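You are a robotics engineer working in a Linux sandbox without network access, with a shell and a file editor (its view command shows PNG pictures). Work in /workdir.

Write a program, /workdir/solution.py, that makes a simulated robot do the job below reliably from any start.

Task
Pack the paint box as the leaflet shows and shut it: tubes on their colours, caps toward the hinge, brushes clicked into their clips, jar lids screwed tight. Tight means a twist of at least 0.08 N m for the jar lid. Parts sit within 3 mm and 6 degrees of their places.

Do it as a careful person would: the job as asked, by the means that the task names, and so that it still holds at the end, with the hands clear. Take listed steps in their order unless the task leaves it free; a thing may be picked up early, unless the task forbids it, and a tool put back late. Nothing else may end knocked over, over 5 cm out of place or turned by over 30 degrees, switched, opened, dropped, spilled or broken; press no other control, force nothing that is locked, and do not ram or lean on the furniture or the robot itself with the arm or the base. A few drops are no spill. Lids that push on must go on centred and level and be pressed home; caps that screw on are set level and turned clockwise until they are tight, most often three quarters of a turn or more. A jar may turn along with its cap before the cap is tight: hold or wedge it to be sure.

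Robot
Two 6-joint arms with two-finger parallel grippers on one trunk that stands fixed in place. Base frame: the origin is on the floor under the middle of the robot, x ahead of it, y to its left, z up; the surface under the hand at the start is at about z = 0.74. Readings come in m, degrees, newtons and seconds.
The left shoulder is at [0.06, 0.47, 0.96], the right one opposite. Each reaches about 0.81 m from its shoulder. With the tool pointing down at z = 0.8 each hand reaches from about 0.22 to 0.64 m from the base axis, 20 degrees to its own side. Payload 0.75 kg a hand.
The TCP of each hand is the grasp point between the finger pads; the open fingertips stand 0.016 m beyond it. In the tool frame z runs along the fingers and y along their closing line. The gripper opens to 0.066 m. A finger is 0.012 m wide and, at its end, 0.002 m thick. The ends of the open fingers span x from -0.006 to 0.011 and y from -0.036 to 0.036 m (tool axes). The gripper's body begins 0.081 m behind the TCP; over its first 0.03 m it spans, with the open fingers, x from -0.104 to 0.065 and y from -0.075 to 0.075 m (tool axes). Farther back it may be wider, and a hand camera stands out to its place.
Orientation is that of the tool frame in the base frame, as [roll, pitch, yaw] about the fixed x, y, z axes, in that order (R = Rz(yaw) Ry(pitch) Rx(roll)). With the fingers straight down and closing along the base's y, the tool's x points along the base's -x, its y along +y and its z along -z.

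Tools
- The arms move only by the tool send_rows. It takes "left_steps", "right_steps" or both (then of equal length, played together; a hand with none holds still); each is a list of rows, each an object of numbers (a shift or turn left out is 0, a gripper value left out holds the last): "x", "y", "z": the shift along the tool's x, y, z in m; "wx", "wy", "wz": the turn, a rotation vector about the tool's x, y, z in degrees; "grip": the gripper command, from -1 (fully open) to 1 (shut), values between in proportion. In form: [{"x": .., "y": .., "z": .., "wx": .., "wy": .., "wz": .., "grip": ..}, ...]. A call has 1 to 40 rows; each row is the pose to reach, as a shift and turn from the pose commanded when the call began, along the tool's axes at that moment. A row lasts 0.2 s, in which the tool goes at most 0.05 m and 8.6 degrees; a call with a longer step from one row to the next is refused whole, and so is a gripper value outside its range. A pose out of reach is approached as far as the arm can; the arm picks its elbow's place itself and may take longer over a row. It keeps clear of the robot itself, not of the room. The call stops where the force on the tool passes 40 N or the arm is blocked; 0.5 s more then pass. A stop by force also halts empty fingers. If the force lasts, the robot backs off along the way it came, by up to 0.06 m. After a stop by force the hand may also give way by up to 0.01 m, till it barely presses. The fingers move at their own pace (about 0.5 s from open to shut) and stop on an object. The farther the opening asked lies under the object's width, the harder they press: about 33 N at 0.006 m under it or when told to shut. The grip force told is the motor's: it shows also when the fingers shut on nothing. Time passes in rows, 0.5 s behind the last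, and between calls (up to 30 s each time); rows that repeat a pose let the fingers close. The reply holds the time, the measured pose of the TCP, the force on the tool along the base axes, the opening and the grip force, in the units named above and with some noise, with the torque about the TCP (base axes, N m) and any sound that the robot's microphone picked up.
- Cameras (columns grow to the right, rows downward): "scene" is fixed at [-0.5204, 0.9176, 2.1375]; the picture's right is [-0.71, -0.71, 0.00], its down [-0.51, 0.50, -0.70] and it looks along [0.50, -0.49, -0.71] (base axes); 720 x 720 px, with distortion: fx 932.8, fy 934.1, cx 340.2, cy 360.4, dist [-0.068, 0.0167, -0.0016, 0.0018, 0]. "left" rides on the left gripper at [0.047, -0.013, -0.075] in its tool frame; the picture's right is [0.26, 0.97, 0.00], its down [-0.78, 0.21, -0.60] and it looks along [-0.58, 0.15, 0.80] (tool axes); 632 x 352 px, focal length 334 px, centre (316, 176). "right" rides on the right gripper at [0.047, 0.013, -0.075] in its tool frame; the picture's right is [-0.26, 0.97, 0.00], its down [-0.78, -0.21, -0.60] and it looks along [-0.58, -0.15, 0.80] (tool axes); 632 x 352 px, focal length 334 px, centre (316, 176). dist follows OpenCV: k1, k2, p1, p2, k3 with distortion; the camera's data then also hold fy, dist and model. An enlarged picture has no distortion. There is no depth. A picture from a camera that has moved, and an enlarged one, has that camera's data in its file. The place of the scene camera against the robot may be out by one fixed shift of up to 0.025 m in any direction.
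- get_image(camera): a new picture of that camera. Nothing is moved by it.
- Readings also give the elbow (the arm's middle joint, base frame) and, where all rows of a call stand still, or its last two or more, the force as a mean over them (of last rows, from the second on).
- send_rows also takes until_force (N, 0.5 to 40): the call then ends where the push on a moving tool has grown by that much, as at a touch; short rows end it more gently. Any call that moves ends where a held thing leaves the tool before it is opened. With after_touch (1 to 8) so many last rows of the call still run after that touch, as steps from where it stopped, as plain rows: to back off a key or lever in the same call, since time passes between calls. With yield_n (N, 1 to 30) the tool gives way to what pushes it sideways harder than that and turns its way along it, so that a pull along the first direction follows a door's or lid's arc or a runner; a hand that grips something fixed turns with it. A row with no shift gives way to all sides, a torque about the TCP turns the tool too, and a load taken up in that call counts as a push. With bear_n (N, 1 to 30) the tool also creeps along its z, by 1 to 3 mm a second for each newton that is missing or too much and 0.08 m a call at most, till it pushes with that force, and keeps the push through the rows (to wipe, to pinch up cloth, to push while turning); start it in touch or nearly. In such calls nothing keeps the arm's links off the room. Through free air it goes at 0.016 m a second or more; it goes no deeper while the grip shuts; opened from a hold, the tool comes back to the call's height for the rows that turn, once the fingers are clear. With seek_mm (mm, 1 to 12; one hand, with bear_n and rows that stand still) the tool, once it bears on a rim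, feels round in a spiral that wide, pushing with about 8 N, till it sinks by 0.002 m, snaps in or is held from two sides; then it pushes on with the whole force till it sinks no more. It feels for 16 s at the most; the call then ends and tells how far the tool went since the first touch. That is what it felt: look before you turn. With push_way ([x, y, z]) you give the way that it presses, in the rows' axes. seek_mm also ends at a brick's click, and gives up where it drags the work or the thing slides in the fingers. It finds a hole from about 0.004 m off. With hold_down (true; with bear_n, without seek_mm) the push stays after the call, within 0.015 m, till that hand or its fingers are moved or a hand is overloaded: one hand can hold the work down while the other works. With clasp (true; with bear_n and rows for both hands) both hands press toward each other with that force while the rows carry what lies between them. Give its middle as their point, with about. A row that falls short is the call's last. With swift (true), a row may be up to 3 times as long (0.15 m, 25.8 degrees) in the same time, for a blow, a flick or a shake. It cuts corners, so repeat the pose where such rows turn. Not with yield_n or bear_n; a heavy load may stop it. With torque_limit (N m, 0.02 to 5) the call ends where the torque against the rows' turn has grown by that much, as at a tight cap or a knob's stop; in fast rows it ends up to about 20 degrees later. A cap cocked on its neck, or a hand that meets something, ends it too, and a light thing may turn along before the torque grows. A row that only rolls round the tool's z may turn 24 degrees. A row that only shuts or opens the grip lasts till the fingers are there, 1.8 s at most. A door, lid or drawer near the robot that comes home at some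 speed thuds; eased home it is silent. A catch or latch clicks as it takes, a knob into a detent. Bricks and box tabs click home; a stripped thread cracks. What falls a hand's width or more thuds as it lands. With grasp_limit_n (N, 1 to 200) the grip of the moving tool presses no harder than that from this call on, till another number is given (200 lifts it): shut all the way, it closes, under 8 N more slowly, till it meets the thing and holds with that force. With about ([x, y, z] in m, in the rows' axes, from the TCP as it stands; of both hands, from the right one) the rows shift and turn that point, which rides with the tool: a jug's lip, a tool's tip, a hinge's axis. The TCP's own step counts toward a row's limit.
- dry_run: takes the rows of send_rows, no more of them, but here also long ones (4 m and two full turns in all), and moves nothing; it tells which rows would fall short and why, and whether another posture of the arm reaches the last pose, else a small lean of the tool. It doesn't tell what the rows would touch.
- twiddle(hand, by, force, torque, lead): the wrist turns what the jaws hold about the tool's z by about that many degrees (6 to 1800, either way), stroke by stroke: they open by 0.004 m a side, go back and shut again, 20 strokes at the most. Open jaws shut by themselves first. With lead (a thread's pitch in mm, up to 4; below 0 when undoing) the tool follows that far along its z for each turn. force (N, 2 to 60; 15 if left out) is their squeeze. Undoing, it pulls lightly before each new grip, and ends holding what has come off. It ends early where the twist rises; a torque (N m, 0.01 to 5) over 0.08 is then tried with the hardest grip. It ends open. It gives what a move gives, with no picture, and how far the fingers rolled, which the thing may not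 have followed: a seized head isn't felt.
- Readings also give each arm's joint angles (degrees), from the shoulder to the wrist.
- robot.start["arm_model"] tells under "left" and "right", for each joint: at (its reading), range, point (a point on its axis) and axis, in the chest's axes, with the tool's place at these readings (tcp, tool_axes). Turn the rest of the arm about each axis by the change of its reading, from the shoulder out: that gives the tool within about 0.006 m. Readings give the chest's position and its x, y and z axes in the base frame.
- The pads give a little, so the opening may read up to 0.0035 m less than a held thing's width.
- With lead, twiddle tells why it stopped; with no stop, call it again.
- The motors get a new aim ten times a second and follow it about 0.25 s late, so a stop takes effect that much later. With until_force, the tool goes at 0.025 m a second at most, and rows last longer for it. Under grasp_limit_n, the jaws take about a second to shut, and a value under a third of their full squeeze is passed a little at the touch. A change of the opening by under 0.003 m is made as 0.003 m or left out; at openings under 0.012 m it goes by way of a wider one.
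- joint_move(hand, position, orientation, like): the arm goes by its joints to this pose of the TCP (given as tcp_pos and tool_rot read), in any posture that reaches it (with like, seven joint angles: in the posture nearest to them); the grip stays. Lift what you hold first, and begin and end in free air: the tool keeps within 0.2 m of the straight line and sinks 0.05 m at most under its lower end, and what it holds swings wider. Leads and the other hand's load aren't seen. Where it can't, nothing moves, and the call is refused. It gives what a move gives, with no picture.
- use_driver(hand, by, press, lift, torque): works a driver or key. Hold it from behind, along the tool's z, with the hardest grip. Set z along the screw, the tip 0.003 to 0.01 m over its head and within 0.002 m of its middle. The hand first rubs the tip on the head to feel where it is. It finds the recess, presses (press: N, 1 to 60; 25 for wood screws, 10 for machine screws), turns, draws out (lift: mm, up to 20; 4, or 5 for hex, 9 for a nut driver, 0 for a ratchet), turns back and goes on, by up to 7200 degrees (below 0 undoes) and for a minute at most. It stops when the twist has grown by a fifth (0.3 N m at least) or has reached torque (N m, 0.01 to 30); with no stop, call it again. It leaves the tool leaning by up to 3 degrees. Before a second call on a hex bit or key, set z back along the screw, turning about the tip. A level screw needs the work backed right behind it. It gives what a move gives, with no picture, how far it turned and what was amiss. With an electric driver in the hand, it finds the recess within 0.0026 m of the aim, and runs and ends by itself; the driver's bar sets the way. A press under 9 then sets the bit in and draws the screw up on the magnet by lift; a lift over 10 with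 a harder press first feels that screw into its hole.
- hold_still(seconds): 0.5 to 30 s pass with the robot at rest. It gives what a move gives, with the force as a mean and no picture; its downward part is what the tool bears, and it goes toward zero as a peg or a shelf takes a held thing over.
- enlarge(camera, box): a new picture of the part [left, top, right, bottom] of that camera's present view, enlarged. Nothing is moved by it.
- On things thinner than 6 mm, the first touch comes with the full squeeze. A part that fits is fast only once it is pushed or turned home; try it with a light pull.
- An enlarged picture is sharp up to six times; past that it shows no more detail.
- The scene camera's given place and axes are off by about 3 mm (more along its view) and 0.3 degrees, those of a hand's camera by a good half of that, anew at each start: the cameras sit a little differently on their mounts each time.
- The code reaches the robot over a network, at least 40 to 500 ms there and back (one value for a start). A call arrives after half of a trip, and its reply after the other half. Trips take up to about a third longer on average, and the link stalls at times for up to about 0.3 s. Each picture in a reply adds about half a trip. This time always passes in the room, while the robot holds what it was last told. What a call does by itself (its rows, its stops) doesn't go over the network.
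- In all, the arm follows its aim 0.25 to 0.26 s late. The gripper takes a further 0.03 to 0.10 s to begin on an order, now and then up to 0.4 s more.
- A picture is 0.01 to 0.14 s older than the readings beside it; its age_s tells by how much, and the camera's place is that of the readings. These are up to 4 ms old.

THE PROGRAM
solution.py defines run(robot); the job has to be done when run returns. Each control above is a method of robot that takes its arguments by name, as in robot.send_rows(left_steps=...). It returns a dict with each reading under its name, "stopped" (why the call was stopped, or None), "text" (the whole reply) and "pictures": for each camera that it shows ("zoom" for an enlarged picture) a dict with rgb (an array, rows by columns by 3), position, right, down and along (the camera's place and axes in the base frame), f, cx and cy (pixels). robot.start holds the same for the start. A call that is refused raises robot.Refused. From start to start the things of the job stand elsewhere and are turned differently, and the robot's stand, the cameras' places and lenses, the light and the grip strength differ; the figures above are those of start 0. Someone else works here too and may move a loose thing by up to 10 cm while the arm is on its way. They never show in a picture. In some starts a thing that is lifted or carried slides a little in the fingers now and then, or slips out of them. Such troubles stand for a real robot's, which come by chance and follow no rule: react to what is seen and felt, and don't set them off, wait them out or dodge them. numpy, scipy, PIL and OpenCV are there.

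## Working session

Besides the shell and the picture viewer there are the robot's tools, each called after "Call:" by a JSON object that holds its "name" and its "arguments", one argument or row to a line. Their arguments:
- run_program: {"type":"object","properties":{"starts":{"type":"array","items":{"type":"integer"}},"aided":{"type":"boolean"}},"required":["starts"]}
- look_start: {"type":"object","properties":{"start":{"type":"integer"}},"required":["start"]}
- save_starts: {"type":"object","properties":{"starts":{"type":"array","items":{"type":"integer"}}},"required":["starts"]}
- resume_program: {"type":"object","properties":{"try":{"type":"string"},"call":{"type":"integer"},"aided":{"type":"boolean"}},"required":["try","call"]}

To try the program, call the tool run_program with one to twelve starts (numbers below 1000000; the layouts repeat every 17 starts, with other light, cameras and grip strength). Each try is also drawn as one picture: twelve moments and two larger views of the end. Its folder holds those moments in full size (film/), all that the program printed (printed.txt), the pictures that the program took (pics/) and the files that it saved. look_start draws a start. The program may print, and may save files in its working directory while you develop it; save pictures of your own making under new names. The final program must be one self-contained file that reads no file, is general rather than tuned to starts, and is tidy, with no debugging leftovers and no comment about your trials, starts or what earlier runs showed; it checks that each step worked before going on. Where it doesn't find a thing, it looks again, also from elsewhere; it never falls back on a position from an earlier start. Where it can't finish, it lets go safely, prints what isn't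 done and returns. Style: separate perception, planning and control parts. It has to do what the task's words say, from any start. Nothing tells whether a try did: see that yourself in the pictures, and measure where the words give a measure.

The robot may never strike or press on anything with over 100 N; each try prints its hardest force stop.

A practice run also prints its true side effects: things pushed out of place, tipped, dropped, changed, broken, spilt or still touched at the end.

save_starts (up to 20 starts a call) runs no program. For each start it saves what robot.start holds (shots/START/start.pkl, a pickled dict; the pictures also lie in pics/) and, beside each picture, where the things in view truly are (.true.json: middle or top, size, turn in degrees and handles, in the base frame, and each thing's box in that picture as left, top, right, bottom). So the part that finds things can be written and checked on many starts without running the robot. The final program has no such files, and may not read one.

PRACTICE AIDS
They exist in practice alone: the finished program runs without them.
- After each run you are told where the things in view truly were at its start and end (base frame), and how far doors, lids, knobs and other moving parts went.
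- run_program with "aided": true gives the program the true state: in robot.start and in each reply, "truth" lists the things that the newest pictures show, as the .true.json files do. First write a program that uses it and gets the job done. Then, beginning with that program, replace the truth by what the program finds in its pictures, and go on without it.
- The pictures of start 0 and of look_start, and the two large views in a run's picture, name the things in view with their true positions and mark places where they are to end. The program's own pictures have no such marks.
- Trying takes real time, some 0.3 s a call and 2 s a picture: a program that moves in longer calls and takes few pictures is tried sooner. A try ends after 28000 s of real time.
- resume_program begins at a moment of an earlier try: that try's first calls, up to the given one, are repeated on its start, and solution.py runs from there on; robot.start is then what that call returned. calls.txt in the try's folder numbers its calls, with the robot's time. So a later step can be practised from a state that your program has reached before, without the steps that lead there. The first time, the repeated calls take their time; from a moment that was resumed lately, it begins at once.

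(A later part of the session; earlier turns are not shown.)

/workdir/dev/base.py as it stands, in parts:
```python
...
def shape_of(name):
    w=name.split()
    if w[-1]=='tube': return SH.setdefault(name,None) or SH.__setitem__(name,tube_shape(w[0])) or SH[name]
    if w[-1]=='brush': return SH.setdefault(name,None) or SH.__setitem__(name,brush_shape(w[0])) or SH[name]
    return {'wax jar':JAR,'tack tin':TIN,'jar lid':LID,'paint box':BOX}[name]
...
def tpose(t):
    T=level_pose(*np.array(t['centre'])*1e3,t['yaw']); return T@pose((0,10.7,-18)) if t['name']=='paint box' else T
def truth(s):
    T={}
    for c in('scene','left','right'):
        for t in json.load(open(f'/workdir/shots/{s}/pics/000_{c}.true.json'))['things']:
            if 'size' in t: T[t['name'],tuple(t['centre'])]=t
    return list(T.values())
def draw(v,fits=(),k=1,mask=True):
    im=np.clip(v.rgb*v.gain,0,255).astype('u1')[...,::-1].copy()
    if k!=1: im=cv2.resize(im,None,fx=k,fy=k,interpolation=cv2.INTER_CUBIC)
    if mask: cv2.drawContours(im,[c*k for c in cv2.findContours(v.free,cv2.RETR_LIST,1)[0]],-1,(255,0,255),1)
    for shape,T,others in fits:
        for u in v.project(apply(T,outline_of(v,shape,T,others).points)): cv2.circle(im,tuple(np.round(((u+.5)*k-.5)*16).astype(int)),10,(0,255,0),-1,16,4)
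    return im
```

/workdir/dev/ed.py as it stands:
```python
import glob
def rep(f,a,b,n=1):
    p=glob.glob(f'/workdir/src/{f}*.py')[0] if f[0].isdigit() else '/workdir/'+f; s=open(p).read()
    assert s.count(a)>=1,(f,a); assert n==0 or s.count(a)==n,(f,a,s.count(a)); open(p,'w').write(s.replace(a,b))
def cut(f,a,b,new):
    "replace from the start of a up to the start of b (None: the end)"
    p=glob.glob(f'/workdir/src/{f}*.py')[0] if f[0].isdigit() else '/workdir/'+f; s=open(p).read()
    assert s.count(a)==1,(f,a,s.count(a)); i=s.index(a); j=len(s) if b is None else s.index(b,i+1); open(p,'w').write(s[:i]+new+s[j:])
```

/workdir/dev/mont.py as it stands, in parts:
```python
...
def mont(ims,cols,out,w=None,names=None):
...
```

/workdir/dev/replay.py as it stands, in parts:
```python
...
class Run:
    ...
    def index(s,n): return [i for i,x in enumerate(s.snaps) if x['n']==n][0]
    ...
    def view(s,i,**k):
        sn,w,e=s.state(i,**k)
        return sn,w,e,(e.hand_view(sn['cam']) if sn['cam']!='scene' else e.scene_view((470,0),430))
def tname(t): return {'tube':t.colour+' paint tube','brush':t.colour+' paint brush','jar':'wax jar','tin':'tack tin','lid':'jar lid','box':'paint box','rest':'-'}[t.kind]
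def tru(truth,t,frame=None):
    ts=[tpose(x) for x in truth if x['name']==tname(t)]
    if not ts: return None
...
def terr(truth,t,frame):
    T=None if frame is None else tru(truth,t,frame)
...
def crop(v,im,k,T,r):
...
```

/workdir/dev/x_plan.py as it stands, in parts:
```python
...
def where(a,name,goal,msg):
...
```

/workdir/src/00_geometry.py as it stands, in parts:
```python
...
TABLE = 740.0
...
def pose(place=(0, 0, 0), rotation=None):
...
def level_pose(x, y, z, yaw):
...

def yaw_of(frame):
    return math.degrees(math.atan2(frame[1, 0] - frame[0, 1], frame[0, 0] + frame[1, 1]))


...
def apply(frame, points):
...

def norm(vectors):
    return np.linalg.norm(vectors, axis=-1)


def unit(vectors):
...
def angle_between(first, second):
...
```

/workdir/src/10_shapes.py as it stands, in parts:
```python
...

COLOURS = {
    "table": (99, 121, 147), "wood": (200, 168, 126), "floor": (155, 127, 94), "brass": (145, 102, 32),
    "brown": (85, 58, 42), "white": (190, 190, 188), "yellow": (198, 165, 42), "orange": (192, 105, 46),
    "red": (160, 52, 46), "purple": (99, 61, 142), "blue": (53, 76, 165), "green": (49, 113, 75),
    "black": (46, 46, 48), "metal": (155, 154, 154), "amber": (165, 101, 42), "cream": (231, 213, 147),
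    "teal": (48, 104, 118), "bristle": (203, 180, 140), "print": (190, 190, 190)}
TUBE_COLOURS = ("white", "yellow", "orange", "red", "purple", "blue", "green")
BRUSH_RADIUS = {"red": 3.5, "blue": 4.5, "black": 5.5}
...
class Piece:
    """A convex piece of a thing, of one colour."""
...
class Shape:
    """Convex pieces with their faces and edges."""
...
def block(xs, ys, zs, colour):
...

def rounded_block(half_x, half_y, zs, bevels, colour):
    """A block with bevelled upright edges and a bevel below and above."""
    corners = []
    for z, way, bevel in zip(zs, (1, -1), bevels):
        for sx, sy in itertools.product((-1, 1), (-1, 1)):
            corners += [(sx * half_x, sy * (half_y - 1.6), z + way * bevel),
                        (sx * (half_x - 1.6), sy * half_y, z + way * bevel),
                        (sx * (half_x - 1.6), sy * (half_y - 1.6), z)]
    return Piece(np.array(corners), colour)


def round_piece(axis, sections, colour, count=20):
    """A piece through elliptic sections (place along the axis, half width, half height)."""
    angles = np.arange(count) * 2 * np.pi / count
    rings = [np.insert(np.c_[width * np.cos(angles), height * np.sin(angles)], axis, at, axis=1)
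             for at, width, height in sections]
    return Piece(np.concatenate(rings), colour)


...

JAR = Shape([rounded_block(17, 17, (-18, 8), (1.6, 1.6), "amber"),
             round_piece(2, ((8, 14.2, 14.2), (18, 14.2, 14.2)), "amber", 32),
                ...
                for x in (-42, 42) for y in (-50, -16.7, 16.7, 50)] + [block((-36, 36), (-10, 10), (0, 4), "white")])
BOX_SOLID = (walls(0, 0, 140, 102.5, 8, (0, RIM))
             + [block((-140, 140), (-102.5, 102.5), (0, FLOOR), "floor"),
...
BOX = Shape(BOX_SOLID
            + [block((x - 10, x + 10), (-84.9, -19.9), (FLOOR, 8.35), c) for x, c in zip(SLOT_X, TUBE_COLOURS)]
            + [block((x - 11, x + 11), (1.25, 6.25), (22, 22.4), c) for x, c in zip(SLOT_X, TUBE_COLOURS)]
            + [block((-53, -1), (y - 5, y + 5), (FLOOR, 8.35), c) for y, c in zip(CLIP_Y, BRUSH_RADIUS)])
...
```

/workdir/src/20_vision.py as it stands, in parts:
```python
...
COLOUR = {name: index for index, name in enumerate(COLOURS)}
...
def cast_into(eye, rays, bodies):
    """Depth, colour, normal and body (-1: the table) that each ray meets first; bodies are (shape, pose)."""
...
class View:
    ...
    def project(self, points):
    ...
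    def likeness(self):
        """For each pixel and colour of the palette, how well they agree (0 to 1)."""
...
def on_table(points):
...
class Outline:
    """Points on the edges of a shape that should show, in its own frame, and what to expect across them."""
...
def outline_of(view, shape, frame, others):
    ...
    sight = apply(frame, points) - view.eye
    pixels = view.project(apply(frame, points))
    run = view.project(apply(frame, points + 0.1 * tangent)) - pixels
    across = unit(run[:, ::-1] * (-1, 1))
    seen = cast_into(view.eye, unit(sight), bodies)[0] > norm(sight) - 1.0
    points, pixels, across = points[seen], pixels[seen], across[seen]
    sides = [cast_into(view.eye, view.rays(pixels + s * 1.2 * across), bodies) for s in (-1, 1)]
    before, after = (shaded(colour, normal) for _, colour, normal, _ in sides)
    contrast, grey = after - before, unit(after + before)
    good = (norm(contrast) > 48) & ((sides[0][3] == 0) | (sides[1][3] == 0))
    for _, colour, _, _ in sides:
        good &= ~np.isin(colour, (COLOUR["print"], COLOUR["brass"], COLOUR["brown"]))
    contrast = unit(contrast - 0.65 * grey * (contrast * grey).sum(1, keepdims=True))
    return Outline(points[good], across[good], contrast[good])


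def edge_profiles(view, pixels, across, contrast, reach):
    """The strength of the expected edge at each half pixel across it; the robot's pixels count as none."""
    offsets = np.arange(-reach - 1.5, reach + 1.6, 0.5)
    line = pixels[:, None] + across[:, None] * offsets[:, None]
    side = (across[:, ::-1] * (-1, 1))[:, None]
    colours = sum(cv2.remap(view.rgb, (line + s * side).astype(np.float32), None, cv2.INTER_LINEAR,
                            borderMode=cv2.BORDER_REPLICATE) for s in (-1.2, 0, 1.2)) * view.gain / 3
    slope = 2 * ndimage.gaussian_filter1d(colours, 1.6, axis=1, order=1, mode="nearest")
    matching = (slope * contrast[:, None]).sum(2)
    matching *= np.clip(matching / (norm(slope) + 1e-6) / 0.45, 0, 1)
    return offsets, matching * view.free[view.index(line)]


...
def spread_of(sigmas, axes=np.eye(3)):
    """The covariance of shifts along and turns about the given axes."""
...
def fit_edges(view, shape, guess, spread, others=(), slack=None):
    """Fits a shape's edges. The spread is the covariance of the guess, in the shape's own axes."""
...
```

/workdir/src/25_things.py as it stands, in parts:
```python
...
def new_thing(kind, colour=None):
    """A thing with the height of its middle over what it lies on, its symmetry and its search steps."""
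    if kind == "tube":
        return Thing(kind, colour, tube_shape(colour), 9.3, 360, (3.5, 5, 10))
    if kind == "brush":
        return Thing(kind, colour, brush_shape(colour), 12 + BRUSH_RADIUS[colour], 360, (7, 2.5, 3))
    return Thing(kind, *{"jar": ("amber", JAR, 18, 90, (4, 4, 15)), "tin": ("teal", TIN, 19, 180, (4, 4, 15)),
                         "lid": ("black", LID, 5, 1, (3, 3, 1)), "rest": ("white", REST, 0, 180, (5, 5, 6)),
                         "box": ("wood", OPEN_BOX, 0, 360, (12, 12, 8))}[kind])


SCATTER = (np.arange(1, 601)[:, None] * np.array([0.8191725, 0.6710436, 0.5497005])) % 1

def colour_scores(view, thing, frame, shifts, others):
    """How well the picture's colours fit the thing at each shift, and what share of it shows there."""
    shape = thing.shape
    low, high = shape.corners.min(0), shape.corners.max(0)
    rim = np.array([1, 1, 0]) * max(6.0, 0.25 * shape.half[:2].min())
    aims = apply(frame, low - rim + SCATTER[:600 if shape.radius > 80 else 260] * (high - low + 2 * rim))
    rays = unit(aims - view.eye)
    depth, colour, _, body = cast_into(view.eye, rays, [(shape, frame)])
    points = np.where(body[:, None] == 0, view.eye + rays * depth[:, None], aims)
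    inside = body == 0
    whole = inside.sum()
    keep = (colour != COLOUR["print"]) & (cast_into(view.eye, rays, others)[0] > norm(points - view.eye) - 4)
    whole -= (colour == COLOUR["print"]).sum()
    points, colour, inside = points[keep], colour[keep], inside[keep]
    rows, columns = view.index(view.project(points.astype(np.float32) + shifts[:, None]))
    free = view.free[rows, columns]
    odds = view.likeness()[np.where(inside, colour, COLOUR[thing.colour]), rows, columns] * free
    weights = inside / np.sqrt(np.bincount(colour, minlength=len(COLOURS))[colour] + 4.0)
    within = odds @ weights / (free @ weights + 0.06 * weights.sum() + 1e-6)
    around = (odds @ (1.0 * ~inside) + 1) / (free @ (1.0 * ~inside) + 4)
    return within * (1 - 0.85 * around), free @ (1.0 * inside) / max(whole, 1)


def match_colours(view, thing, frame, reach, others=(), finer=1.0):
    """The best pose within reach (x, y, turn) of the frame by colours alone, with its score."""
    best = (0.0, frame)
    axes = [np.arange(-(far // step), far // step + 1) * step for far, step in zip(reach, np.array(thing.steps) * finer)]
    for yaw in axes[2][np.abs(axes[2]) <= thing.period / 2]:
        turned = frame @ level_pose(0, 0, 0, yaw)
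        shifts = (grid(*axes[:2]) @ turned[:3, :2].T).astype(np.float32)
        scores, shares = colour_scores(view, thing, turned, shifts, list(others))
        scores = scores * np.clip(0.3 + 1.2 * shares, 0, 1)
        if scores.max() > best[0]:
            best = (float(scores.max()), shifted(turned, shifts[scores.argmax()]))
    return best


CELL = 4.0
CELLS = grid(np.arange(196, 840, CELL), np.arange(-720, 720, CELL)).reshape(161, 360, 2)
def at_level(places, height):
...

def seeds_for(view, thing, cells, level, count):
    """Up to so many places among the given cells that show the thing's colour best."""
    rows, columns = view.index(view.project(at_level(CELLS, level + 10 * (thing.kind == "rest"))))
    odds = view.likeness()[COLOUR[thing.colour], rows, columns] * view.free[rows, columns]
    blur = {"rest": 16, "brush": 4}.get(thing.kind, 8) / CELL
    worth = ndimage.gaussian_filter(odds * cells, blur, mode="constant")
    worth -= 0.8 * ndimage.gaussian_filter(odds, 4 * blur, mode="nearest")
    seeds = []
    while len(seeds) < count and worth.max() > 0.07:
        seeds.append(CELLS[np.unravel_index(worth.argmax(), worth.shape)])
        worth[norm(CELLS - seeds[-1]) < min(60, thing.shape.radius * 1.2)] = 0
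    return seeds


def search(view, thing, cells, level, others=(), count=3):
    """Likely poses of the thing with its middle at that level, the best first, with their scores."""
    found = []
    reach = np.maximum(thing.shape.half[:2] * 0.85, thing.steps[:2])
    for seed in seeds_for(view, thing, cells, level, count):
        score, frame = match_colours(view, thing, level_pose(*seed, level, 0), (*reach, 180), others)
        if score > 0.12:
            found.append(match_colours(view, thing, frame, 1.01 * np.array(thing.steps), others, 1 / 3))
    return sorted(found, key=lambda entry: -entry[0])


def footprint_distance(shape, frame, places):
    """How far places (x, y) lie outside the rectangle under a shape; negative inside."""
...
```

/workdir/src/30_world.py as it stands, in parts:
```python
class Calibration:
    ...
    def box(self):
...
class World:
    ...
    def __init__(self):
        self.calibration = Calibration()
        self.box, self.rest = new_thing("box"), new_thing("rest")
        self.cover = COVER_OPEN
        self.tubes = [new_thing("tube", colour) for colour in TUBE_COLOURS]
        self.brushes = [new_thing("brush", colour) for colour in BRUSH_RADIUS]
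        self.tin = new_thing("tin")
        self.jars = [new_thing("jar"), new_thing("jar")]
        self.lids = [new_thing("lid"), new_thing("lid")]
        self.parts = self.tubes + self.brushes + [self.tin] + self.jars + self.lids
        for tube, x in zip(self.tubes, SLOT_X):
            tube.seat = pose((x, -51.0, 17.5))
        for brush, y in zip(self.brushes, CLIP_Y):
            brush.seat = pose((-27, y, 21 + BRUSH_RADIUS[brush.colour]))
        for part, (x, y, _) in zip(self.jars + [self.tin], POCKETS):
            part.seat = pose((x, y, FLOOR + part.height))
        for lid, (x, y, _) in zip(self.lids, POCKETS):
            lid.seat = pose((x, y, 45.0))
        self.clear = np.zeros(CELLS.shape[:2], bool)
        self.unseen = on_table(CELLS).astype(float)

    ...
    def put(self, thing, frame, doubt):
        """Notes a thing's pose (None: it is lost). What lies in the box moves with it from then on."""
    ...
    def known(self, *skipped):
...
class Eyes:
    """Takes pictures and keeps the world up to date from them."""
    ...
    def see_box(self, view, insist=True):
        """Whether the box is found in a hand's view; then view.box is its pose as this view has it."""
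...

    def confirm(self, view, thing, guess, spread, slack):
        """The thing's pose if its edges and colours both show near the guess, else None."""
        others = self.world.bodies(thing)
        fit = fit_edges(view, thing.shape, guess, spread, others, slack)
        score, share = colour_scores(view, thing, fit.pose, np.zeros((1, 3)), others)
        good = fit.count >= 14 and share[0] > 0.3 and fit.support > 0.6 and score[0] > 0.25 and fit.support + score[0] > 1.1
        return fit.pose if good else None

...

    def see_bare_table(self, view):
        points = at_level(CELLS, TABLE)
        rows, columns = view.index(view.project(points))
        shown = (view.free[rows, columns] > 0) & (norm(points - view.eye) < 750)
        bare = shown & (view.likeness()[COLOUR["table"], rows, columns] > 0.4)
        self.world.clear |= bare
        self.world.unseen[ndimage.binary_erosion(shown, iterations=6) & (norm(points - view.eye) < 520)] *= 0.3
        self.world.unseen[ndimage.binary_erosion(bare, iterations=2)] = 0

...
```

View /workdir/tmp/a.png

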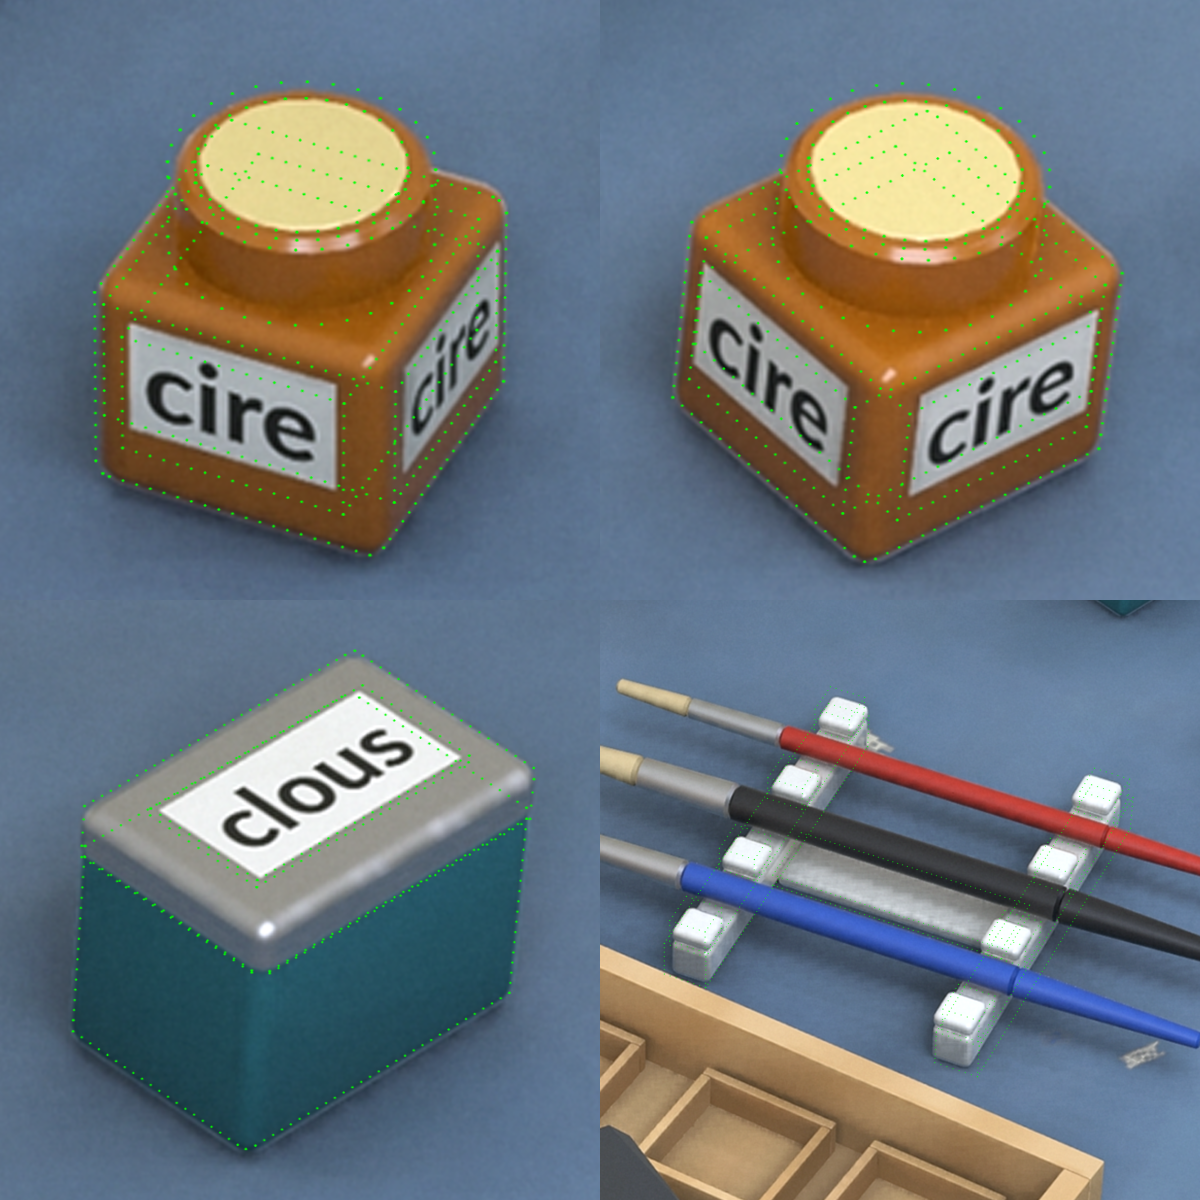

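```bash
cd /workdir && cat > dev/p1.py <<'E'
exec(open('/workdir/dev/ed.py').read())
cut('10','COLOURS = {','TUBE_COLOURS','''COLOURS = {
    "table": (99, 121, 147), "wood": (200, 168, 126), "floor": (155, 127, 94), "brass": (145, 102, 32),
    "brown": (85, 58, 42), "white": (195, 195, 195), "yellow": (198, 172, 48), "orange": (188, 106, 44),
    "red": (168, 56, 52), "purple": (99, 60, 144), "blue": (56, 80, 168), "green": (49, 118, 81),
    "black": (54, 56, 59), "metal": (145, 145, 145), "amber": (152, 94, 41), "cream": (229, 214, 155),
    "teal": (38, 74, 86), "bristle": (198, 180, 143), "paper": (222, 222, 222), "print": (190, 190, 190)}
''')
cut('10','def rounded_block','def round_piece','''def rounded_block(half_x, half_y, zs, bevels, colour):
    """A block with bevelled upright edges and a bevel below and above."""
    corners = []
    for z, way, bevel in zip(zs, (1, -1), bevels):
        for sx, sy in itertools.product((-1, 1), (-1, 1)):
            corners += [(sx * half_x, sy * (half_y - 2), z + way * bevel),
                        (sx * (half_x - 2), sy * half_y, z + way * bevel),
                        (sx * (half_x - 2), sy * (half_y - 2), z)]
    return Piece(np.array(corners), colour)


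''')
cut('10','JAR = Shape','BOX_SOLID','''JAR = Shape([rounded_block(17, 17, (-18, 8), (1.8, 1.8), "amber"),
             round_piece(2, ((8, 14, 14), (16.7, 14, 14), (18, 12.7, 12.7)), "amber", 32),
             round_piece(2, ((17, 11.3, 11.3), (18.1, 11.3, 11.3)), "cream", 32),
             block((-17.2, 17.2), (-12.5, 12.5), (-11, 3), "print"),
             block((-12.5, 12.5), (-17.2, 17.2), (-11, 3), "print")])
TIN = Shape([rounded_block(16.8, 24.8, (-19, 11), (1.6, 0), "teal"),
             rounded_block(17, 25, (11, 19), (0, 1.6), "metal"),
             block((-9.4, 9.4), (-18.8, 18.8), (18, 19.2), "paper"), block((-6, 6), (-16, 16), (18, 19.3), "print")])
LID = Shape([round_piece(2, ((-5, 17, 17), (4.3, 17, 17), (5, 16.3, 16.3)), "black", 32)])
REST = Shape([block((x - 5, x + 5), (-55, 55), (0, 12), "white") for x in (-40, 40)]
             + [block((x - 5, x + 5), (y - 5, y + 5), (12, 19), "white")
                for x in (-40, 40) for y in (-50, -16.7, 16.7, 50)] + [block((-35, 35), (-8, 8), (0, 4), "white")])
''')
cut('20','    contrast, grey = after - before','def edge_profiles','''    contrast, grey = after - before, unit(after + before)
    telling = contrast - 0.65 * grey * (contrast * grey).sum(1, keepdims=True)
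    good = ((norm(contrast) > 48) | (norm(telling) > 30)) & ((sides[0][3] == 0) | (sides[1][3] == 0))
    good &= (sides[0][1] != sides[1][1]) | (sides[0][1] == COLOUR["wood"])
    for _, colour, _, _ in sides:
        good &= ~np.isin(colour, (COLOUR["print"], COLOUR["brass"], COLOUR["brown"]))
    return Outline(points[good], across[good], unit(telling[good]))


''')
rep('25','"tin": ("teal", TIN','"tin": ("metal", TIN')
cut('25','def colour_scores','def match_colours','''def colour_scores(view, thing, frame, shifts, others):
    """How well the picture's colours fit the thing at each shift, and what share of it shows there."""
    shape, own = thing.shape, COLOUR[thing.colour]
    low, high = shape.corners.min(0), shape.corners.max(0)
    rim = np.array([1, 1, 0]) * max(6.0, 0.25 * shape.half[:2].min())
    aims = apply(frame, low - rim + SCATTER[:600 if shape.radius > 80 else 300] * (high - low + 2 * rim))
    rays = unit(aims - view.eye)
    depth, colour, _, body = cast_into(view.eye, rays, [(shape, frame)])
    points = np.where(body[:, None] == 0, view.eye + rays * depth[:, None], aims)
    whole = ((body == 0) & (colour != COLOUR["print"])).sum()
    far, behind, _, _ = cast_into(view.eye, rays, others)
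    keep = (colour != COLOUR["print"]) & (far > norm(points - view.eye) - 4)
    points, colour, behind, inside = points[keep], colour[keep], behind[keep], body[keep] == 0
    rows, columns = view.index(view.project(points.astype(np.float32) + shifts[:, None]))
    free = view.free[rows, columns]
    odds = view.likeness()[np.where(inside, colour, own), rows, columns] * free

    def mean(values, weights, doubt):
        return values @ weights / (free @ weights + doubt * weights.sum() + 1e-6)
    within = mean(odds, inside / np.sqrt(np.bincount(colour, minlength=len(COLOURS))[colour] + 4.0), 0.06)
    within *= np.clip(mean(odds, 1.0 * (inside & (colour == own)), 0.02) / 0.55, 0, 1)
    spill = mean(odds + 0.1 * free, 1.0 * (~inside & (behind != own)), 0)
    bare = 1 - mean(free - view.likeness()[COLOUR["table"], rows, columns] * free,
                    1.0 * (~inside & (behind == COLOUR["table"])), 0.1)
    return within * (1.08 - 0.8 * spill) * np.clip(0.3 + 1.4 * bare, 0, 1), free @ (1.0 * inside) / max(whole, 1)


''')
cut('25','def seeds_for','def search','''def seeds_for(view, thing, cells, level, count):
    """Up to so many places among the given cells that show the thing's colour best, amid bare table."""
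    rows, columns = view.index(view.project(at_level(CELLS, level + thing.shape.half[2] * 0.7)))
    free = view.free[rows, columns].astype(np.float32)
    odds, table = view.likeness()[[COLOUR[thing.colour], COLOUR["table"]]][:, rows, columns] * free
    blur = (4 if thing.kind == "brush" else 8) / CELL
    worth = ndimage.gaussian_filter(odds * cells, blur, mode="constant")
    worth -= 0.8 * ndimage.gaussian_filter(odds, 4 * blur, mode="nearest")
    worth *= np.clip(3 * ndimage.gaussian_filter(table, 7) / (ndimage.gaussian_filter(free, 7) + 0.01), 0, 1)
    seeds = []
    while len(seeds) < count and worth.max() > 0.07:
        seeds.append(CELLS[np.unravel_index(worth.argmax(), worth.shape)])
        worth[norm(CELLS - seeds[-1]) < min(60, thing.shape.radius * 1.2)] = 0
    return seeds


''')
rep('25','others=(), count=3','others=(), count=4')
cut('30','    def confirm','    def see_bare_table','''    def rate(self, view, thing, guess, spread, slack):
        """How well edges and colours agree on the thing near the guess (0 if they don't), and its pose."""
        others = self.world.bodies(thing)
        fit = fit_edges(view, thing.shape, guess, spread, others, slack)
        (score,), (share,) = colour_scores(view, thing, fit.pose, np.zeros((1, 3)), others)
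        good = fit.count >= 14 and share > 0.3 and fit.support > 0.6 and score > 0.25
        return (fit.support + score + 0.25 * min(share - 0.8, 0)) * good, fit.pose

    def confirm(self, view, thing, guess, spread, slack, least=1.15):
        """The thing's pose near the guess, either way round, or None."""
        rating, frame = self.rate(view, thing, guess, spread, slack)
        if thing.period == 360 and 0 < rating < 1.6:
            rating, frame = max((rating, frame), self.rate(view, thing, frame @ HALF_TURN, spread, slack), key=first_of)
        return frame if rating > least else None

    def share_shown(self, view, thing):
        return colour_scores(view, thing, thing.pose, np.zeros((1, 3)), self.world.bodies(thing))[1][0]

    def note(self, view, thing, frame):
        far = norm(frame[:3, 3] - view.eye)
        self.world.put(thing, frame, 35.0 if view.side is None else 1.0 + far / 80)

    def see(self, view, thing):
        """Whether the thing is found at or near its known pose, which is then brought up to date."""
        guess = thing.pose
        if angle_between(guess[:3, 2], Z) < 6:
            guess = level_pose(*guess[:3, 3], yaw_of(guess))
        spread = spread_of((8, 8, 2, 0.7, 0.7, 8 if thing.period > 1 else 0.1))
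        slack = (5, 5, 5 * (thing.period > 1))
        frame = self.confirm(view, thing, guess, spread, slack) if thing.doubt < 8 else None
        if frame is None:
            reach = 14 + 1.5 * min(thing.doubt, 30)
            _, guess = match_colours(view, thing, guess, (reach, reach, 16), self.world.bodies(thing))
            frame = self.confirm(view, thing, guess, spread, slack)
        if frame is not None:
            self.note(view, thing, frame)
        return frame is not None

    def seek(self, view, thing):
        """Whether the thing is found anywhere on the table in this view."""
        world = self.world
        cells = on_table(CELLS) | on_table(CELLS - (40, 0)) | on_table(CELLS + (15, 0))
        cells &= footprint_distance(BOX, world.box.pose, CELLS) > 0
        rivals = [other for other in world.known(thing) if "brush" not in (other.kind, thing.kind)]
        for other in rivals:
            cells &= footprint_distance(other.shape, other.pose, CELLS) > 0
        if view.side is not None:
            cells &= norm(at_level(CELLS, TABLE) - view.eye) < 620
        spread = spread_of((8, 8, 1.5, 0.5, 0.5, 8 if thing.period > 1 else 0.1))
        for score, guess in search(view, thing, cells, TABLE + thing.height, world.bodies(thing)):
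            frame = self.confirm(view, thing, guess, spread, (4, 4, 5 * (thing.period > 1)), 1.3) if score > 0.33 else None
            if frame is not None and all(footprint_distance(o.shape, o.pose, frame[:2, 3]) > 4 for o in rivals):
                self.note(view, thing, frame)
                return True
        return False

''')
rep('00','def norm(vectors):','''def first_of(entry):
    return entry[0]


def norm(vectors):''')
rep('00','''def yaw_of(frame):''','''HALF_TURN = level_pose(0, 0, 0, 180)


def yaw_of(frame):''')
E
python3 dev/p1.py; cat > dev/t5.py <<'E'
exec(open('/workdir/dev/replay.py').read())
import collections
log=[]; _r=Eyes.rate
def rate(s,view,thing,*a):
    r=_r(s,view,thing,*a); log.append(r); return r
Eyes.rate=rate
TP=collections.defaultdict(list); FP=collections.defaultdict(list); n=0; t0=time.time()
for name in sys.argv[1:]:
    r=Run(name); allT={}
    for sn in r.snaps[:12]+r.snaps[:0]: pass
    st=int(r.dir.split('start')[-1]); TR=truth(st%17)
    for i,sn in enumerate(r.snaps):
        if sn['cam']=='scene' or sn['n']<12 or not sn['file']: continue
        sn,w,e,v=r.view(i,blank=True); n+=1; e.see_box(v,False)
        bodies=[(shape_of(x['name']),tpose(x)) for x in TR if x['name']!='paint box']
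        for t in w.brushes+w.tubes+w.jars+w.lids+[w.tin]:
            log.clear(); ok=e.seek(v,t)
            for ra,T in log:
                er=terr(TR,t,T); good=er is not None and norm(er[:3])<9 and abs(er[3])<10
                if ra>0: (TP if good else FP)[t.kind].append(ra)
            er=terr(TR,t,t.pose) if ok else None
            if ok and (er is None or norm(er[:3])>6 or abs(er[3])>5): print('BAD',name,os.path.basename(sn['file']),t,er,t.pose[:3,3],[round(x[0],2) for x in log])
        for x in TR:
            if x['name']=='paint box': continue
            t=[t for t in w.parts if tname(t)==x['name']]; T=tpose(x)
            if any(q.pose is not None and norm(q.pose[:3,3]-T[:3,3])<9 for q in t): continue
            sc,sh=colour_scores(v,t[0],T,np.zeros((1,3)),w.bodies(t[0]))
            if sh[0]>.75 and norm(T[:3,3]-v.eye)<600:
                f=fit_edges(v,t[0].shape,T,spread_of((4,4,1,.5,.5,3)),w.bodies(t[0]),(4,4,4)); sc=colour_scores(v,t[0],f.pose,np.zeros((1,3)),w.bodies(t[0]))[0]
                print('MISS',name,os.path.basename(sn['file']),x['name'],'sh %.2f far %d col %.2f sup %.2f n %d'%(sh[0],norm(T[:3,3]-v.eye),sc[0],f.support,f.count))
for k in TP: print(k,len(TP[k]),'TP',np.percentile(TP[k],[0,10,50]),'FP',np.sort(FP[k])[::-1][:5])
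print(n,'views',time.time()-t0)
E
python3 dev/t5.py 020_start12 020_start6
```

```text
BAD 020_start12 022_left.png white tube [  31.64   -5.88    0.28 -179.32] [506.64 270.12 749.28] [np.float64(1.68)]
BAD 020_start12 028_right.png lid [ 69.77 178.15   0.03   0.33] [310.77 -76.85 745.03] [np.float64(0.0), np.float64(1.38)]
BAD 020_start12 067_right.png tin [-7.75  3.38  0.3   1.32] [ 404.25 -331.62  759.3 ] [np.float64(1.35)]
MISS 020_start12 067_right.png wax jar sh 1.00 far 436 col 0.15 sup 0.85 n 46
BAD 020_start6 019_left.png white tube [  90.11 -415.      0.5  -157.09] [ 575.11 -236.    749.5 ] [np.float64(0.0), np.float64(0.0), np.float64(0.0), np.float64(1.32), np.float64(0.97)]
BAD 020_start6 023_right.png jar [ 6.2   5.66 -0.44 -2.48] [ 392.2  -556.34  757.56] [np.float64(1.73)]
BAD 020_start6 023_right.png tin [17.28  9.83  0.02 -1.94] [ 528.28 -393.17  759.02] [np.float64(1.33)]
MISS 020_start6 023_right.png tack tin sh 0.89 far 492 col 0.59 sup 0.57 n 56
BAD 020_start6 028_right.png red brush [-20.1    3.86  -0.77   0.51] [ 494.9  -317.14  755.23] [np.float64(1.22), np.float64(1.1), np.float64(1.35), np.float64(0.95)]
BAD 020_start6 028_right.png blue brush [-10.02   2.57   0.15   0.57] [ 515.98 -252.43  756.15] [np.float64(1.34), np.float64(0.0)]
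MISS 020_start6 031_right.png blue paint tube sh 1.00 far 594 col 0.45 sup 0.80 n 75
BAD 020_start6 034_right.png red brush [21.62 -3.54 -0.65  0.34] [ 536.62 -324.54  755.35] [np.float64(1.55), np.float64(1.6)]
BAD 020_start6 044_right.png lid [-90.17 191.7   -0.19  -0.33] [ 279.83 -156.3   744.81] [np.float64(1.7)]
BAD 020_start6 047_left.png purple tube [-3.23  5.35 -0.18 -0.16] [402.77 478.35 748.82] [np.float64(1.63)]
BAD 020_start6 054_left.png purple tube [-5.66 -6.42 -0.   -0.94] [400.34 466.58 749.  ] [np.float64(1.71)]
tube 51 TP [1.23 1.39 1.63] FP [1.68 1.33 1.32 1.29 1.28]
brush 24 TP [1.28 1.39 1.54] FP [1.6  1.55 1.35 1.34 1.22]
jar 11 TP [1.31 1.56 1.69] FP []
lid 8 TP [1.69 1.69 1.74] FP [1.7  1.38 1.25 1.25 1.1 ]
tin 3 TP [1.35 1.37 1.48] FP [1.33]
40 views 449.59287881851196
```

```bash
cd /workdir && cat > dev/t6.py <<'E'
exec(open('/workdir/dev/replay.py').read())
ims=[]
for a in sys.argv[1:]:
    name,fn,what=a.split(':'); r=Run(name); i=[k for k,s in enumerate(r.snaps) if s['file'] and os.path.basename(s['file']).startswith(fn)][0]
    sn,w,e,v=r.view(i,blank=True); e.see_box(v,False); t=[t for t in w.parts if str(t).replace(' ','_')==what][0]; e.seek(v,t)
    T=t.pose if t.pose is not None else tru(sn['truth'],t)
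    ims.append(cv2.resize(crop(v,draw(v,[(t.shape,T,w.bodies(t))],4),4,T,t.shape.radius*1.5),(400,400),interpolation=cv2.INTER_AREA))
mont(ims,3,'/workdir/tmp/a.png')
E
python3 dev/t6.py 020_start12:022:white_tube 020_start12:028:lid 020_start12:067:tin 020_start6:019:white_tube 020_start6:034:red_brush 020_start6:044:lid
```

```text
(no output)
```

View /workdir/tmp/a.png

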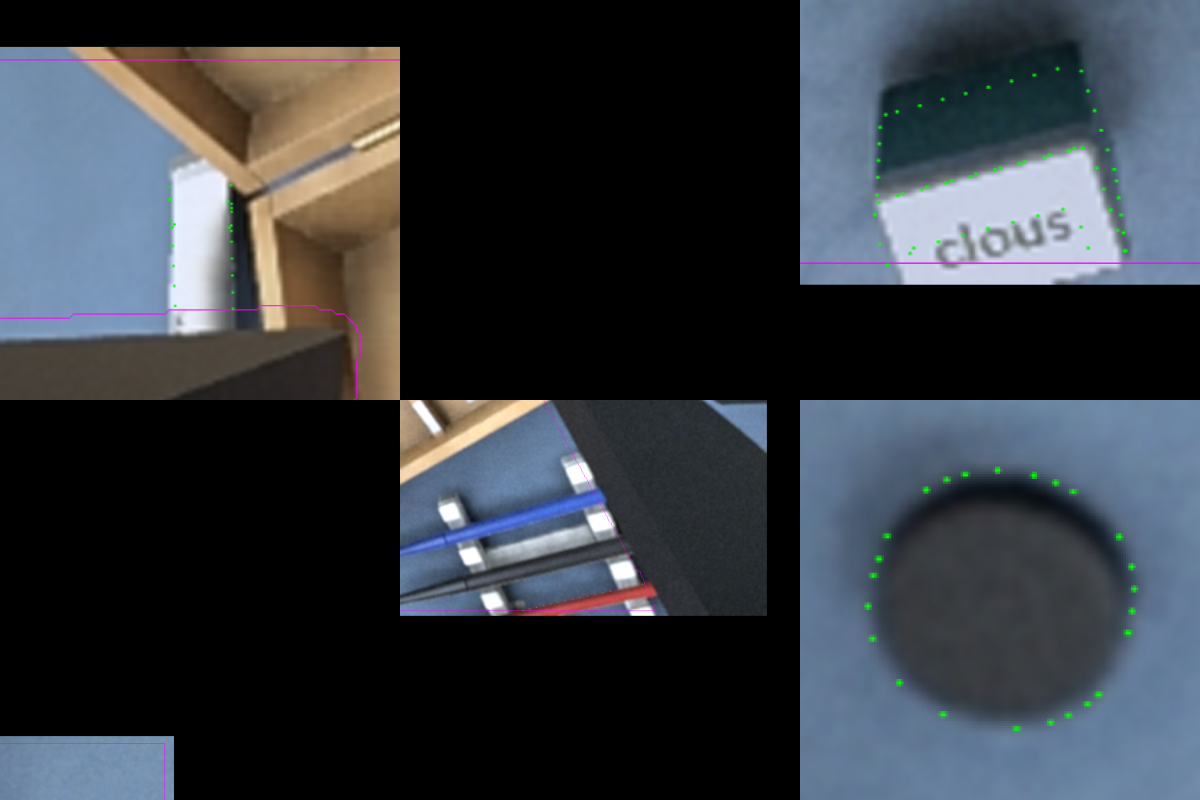

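```bash
cd /workdir && wc -c dev/x*.py; cat dev/x_plan.py | cut -c1-260; cat dev/x5.py | cut -c1-260
```

```text
 1007 dev/x1.py
 1092 dev/x2.py
 1224 dev/x3.py
 3018 dev/x4.py
 3267 dev/x5.py
 4911 dev/x_arm.py
 5372 dev/x_plan.py
19891 total
class Solids:
    def __init__(self):
        self.axes, self.middles, self.halves = np.zeros((0, 3, 3)), np.zeros((0, 3)), np.zeros((0, 3))
    def add(self, frame, pieces):
        for piece in pieces:
            low, high = piece.corners.min(0), piece.corners.max(0)
            self.axes = np.r_[self.axes, frame[None, :3, :3]]
            self.middles = np.r_[self.middles, apply(frame, (low + high) / 2)[None]]
            self.halves = np.r_[self.halves, (high - low)[None] / 2]
        return self
    def clearance(self, balls):
        beyond = np.abs((balls[None, :, :3] - self.middles[:, None]) @ self.axes) - self.halves[:, None]
        return float((norm(np.maximum(beyond, 0)) + np.minimum(beyond.max(2), 0) - balls[:, 3]).min())
def arm_balls(side, joints, hand):
    elbow, wrist, tool = arm_frames(side, joints)
    forearm = np.c_[wrist + np.outer(np.linspace(0.1, 1, 8), elbow - wrist), np.full(8, 40.0)]
    return np.r_[np.c_[apply(tool, hand[:, :3]), hand[:, 3]], forearm]
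def stepped(start, end):
    count = max(1, math.ceil(np.abs((end - start) / (1.5, 1.5, 1.5, 4, 4, 7)).max()))
    return start + np.outer(np.arange(1, count + 1) / count, end - start)
def route(side, start, end, hand, solids):
    room = lambda q: solids.clearance(arm_balls(side, q, hand))
    margin = min(20, 0.7 * room(start), 0.7 * room(end))
    def aside(q, up, back):
        tool = tool_at(side, q)
        return joints_at(side, shifted(tool, Z * up + back * unit((SHOULDER[side] - tool[:3, 3]) * (1, 1, 0))))
    ways = [[start, end]]
    moves = list(itertools.product((0, 50, 120, 200), (0, 70, 150, 230)))
    for a, b in itertools.product(moves, moves): ways.append([start, aside(start, *a), aside(end, *b), end])
    ways.sort(key=lambda w: sum(norm((b - a) * (1, 1, 1, .3, .3, .1)) for a, b in zip(w, w[1:])))
    for way in ways:
        if all(joint_room(q) > -3 for q in way[1:-1]) and all(room(q) >= margin for a, b in zip(way, way[1:]) for q in stepped(a, b)): return way[1:]
    raise Trouble('no way %.1f %.1f'%(room(start),room(end)))
def world(L,skip=None,cover=COVER_OPEN):
    S=Solids().add(np.eye(4),[block((-500,1500),(-1000,1000),(0,TABLE),'')])
    for t in L.truth:
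        if 'size' not in t or norm(np.array(t['centre'])*1e3-(skip if skip is not None else 0))<4: continue
        T=level_pose(*np.array(t['centre'])*1e3,t['yaw']); h=np.array(t['size'])*500
        if t['name']=='paint box': B=T@pose((0,10.7,-18)); S.add(B,BOX_WALLS); S.add(B@cover_at(cover),COVER)
        else: S.add(T,[block(*zip(-h,h),'')])
    return S
def travel(a,T,width=66,held=None,grip=None,cover=COVER_OPEN):
    L=a.link; hand=hand_balls(width); L.pic('scene')
    if held is not None:
        P=L.find(held,a.T[:3,3],None); h=np.array(L.t['size'])*500; pts=np.array(list(itertools.product(*[np.linspace(-v,v,max(2,int(v/8))) for v in h])))
        hand=np.r_[hand,np.c_[apply(inverse(a.T)@P,pts),np.zeros(len(pts))]]
    assert joint_room(joints_at(a.side,T))>-3,joints_at(a.side,T)
    a.follow(route(a.side,a.q,joints_at(a.side,T),hand,world(L,None if held is None else P[:3,3],cover)),grip=grip)
def carry_to(a,name,goal,hand,up,period=360):
    L=a.link; T=shifted(goal@inverse(hand),Z*up)
    travel(a,shifted(T,Z*25),30,name); a.line(T)
    for i in range(3):
        P=L.find(name,goal[:3,3],a.side); e=goal[:3,3]+Z*up-P[:3,3]; dy=wrap(yaw_of(goal)-yaw_of(P),period)
        print('   over',e,round(dy),L.t['tilt'])
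        if norm(e)<1.2 and abs(dy)<1 or i==2: break
        T=pose(a.T[:3,3]+e,turn(Z*dy)@a.T[:3,:3]); a.fine(T)
    return shifted(a.T,-Z*up+e)
def pick(a,name,G,width,force,near=None):
    L=a.link
    P=L.find(name,near); travel(a,shifted(P@G,Z*70),grip=width)
    T=P@G; a.line(shifted(T,Z*25)); a.fine(shifted(T,Z*25))
    P2=L.find(name,P[:3,3],a.side)
    if gap(P,P2)[0]>2: print('MOVED',rel(P,P2)); a.line(shifted(T,Z*70)); return pick(a,name,G,width,force,P2[:3,3])
    a.line(T,step=8); a.say('down',T); a.grip(0,grasp_limit_n=force); a.say('shut',T); P2=L.find(name,P[:3,3],a.side); print('   moved',rel(P,P2),L.t['tilt'])
    a.line(shifted(T,Z*60)); P2=L.find(name,a.T[:3,3],a.side); print('   held',rel(a.T@inverse(G),P2),L.t['tilt'])
def choose(a,P,goal,Gs,w):
    S=world(a.link,P[:3,3]); hand=hand_balls(w); out=[]
    for G in Gs:
        qs=[joints_at(a.side,shifted(F@G,Z*u)) for F in(P,goal) for u in(0,70)]
        out.append((min(min(joint_room(q) for q in qs),6)+min(3,*[S.clearance(arm_balls(a.side,q,hand)) for q in qs])*2-angle_between(G[:3,2],-Z)*.05,G))
    s,G=max(out,key=lambda o:o[0]); print('== score',round(s,1),'tilt',G[:3,2],joints_at(a.side,goal@G)); return G
def tip(p,R): return pose(p,R)@pose((0,0,-16))
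def begin(robot):
    L=Link(robot); A={s:Arm(L,s) for s in SIDES}
    for s in SIDES: A[s].sync()
    return L,A
def park(a): travel(a,pose((280,450 if a.side=='left' else -450,950),DOWN))
KJ=np.array([.75,4.6,3.96,.175,.65,.18])
def jac(side,q):
    T=tool_at(side,q); return np.array([(tool_at(side,q+e*.01)[:3,3]-T[:3,3])/1e3/np.radians(.01) for e in np.eye(6)]).T
def press(a,base,f0,f1,n=3):
    J=jac(a.side,a.q); return a.rows([tool_at(a.side,base+J.T@(np.array(f0)+(np.array(f1)-np.array(f0))*min(1,i/n))/KJ) for i in range(1,n+2)])
def where(a,name,goal,msg):
    L=a.link; P=L.find(name,goal[:3,3],a.side); print('  ',msg,rel(goal,P),L.t['tilt'],L.t['foot_top_z']); return P
import re
def lidnow(L):
    L.pic('scene'); return [t['now'] for t in L.truth if 'now' in t]
def cover_tool(B,ang,depth,w,rho=195):
    C=B@cover_at(ang); E=apply(C,(-148,111.3-rho,36)); z=B[:3,:3]@unit(np.array([1,0,-1.])); radial=-C[:3,1]
    y=unit(np.cross(z,radial)); y*=np.sign(y@C[:3,2])
    return [pose(E+y*w/2+z*(depth-16),np.c_[np.cross(y*s,z),y*s,z]) for s in(1,-1)]
def run(robot):
    L,A=begin(robot)
    try:
        for s in SIDES: park(A[s])
        a=A['right']; a.grip(52); first=True
        for y in(-100,-250,-400,-550):
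            out=[]
            for x in(200,230,260):
                for yaw in(0,90,180,-90):
                    T=pose((x,y,745),turn(Z*yaw)@DOWN)
                    if abs(joints_at('right',T)[5])>170: out.append('--'); continue
                    v=six_of(inverse(a.aim)@T); r=robot.dry_run(right_steps=[dict(zip(('x','y','z','wx','wy','wz'),map(float,np.r_[v[:3]/1e3,v[3:]])))])
                    m=re.search(r'short by ([\d.]+)',r['text']); out.append((m.group(1)[2:]+('b' if 'body' in r['text'] else '')) if m else 'ok')
                    if m and first: print(r['text'][:400],[k for k in r]); first=False
                out.append('|')
            print(y,*out)
        a=A['left']; box=lambda:L.find('paint box'); B=box()
        G=choose(a,B,B,[tip((7,-16,10.5),turn(Z*y)@DOWN) for y in(90,-90)],50)
        travel(a,shifted(B@G,Z*70),grip=50); a.line(shifted(B@G,Z*20)); B2=box(); print(rel(B,B2)); a.fine(shifted(B@G,Z*15)); a.line(B@G,step=6); a.say('down',B@G); a.grip(0,grasp_limit_n=200); a.say('shut',B@G); hand=inverse(box())@a.T
        for d in((40,30,0),(40,60,-30),(40,60,-75),(40,60,-10),(-20,0,0)):
            goal=pose(B[:3,3]+(d[0],d[1],0),turn(Z*d[2])@B[:3,:3]); T=goal@hand; a.line(T,step=12,learn=False); print('drag',d,rel(goal,box()),rel(T,a.T),L.t['tilt']); a.say('',T)
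            for i in range(2):
                q=joints_at('left',a.aim)+(joints_at('left',T)-a.q)*.9; q0=joints_at('left',a.aim); a.rows([tool_at('left',q0+(q-q0)*min(1,k/4)) for k in range(1,6)]); print('   again',rel(goal,box()),rel(T,a.T))
        a.rows([tool_at('left',a.q+a.th[:,0])]*2); a.grip(46); a.line(shifted(a.T,Z*70)); B=box(); print('left at',rel(goal,B))
        k=int(np.argmax([min(joint_room(joints_at('left',cover_tool(B,g,14,50)[k])) for g in(105,50,0)) for k in(0,1)]))
        for kk in(0,1): print([joints_at('left',cover_tool(B,g,14,50)[kk]).round() for g in(105,0)])
        travel(a,cover_tool(B,105,-45,50)[k]@pose((0,0,0)),grip=60)
        def to(ang,depth,w,play=0,n=1):
            T=cover_tool(B,ang,depth,w-2*play)[k]; a.line(T,step=12,grip=w,learn=False); a.say(f'ang {ang} now {lidnow(L)}',T)
        to(105,-15,60,18); to(105,18,60,18); to(105,18,36,6)
        for ang,w in((95,36),(85,36),(75,38),(65,44),(50,56),(30,60),(15,62),(7,62)): to(ang,16,w)
        to(4,9,62); to(2.5,4,62); to(1.2,0,62); to(1,-6,62); to(1,-40,62)
        B=box(); T=B@tip((-20,-85,60),turn(Z*90)@DOWN); travel(a,shifted(T,Z*30),grip=10,cover=0); a.line(shifted(T,Z*1)); base=joints_at('left',a.aim); f=0
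        for g in(5,12,20,28):
            press(a,base,-Z*f,-Z*g); f=g; a.say(f'press {g} {lidnow(L)}',T)
        a.line(shifted(T,Z*60),learn=False); print(lidnow(L))
    finally: L.save()
```

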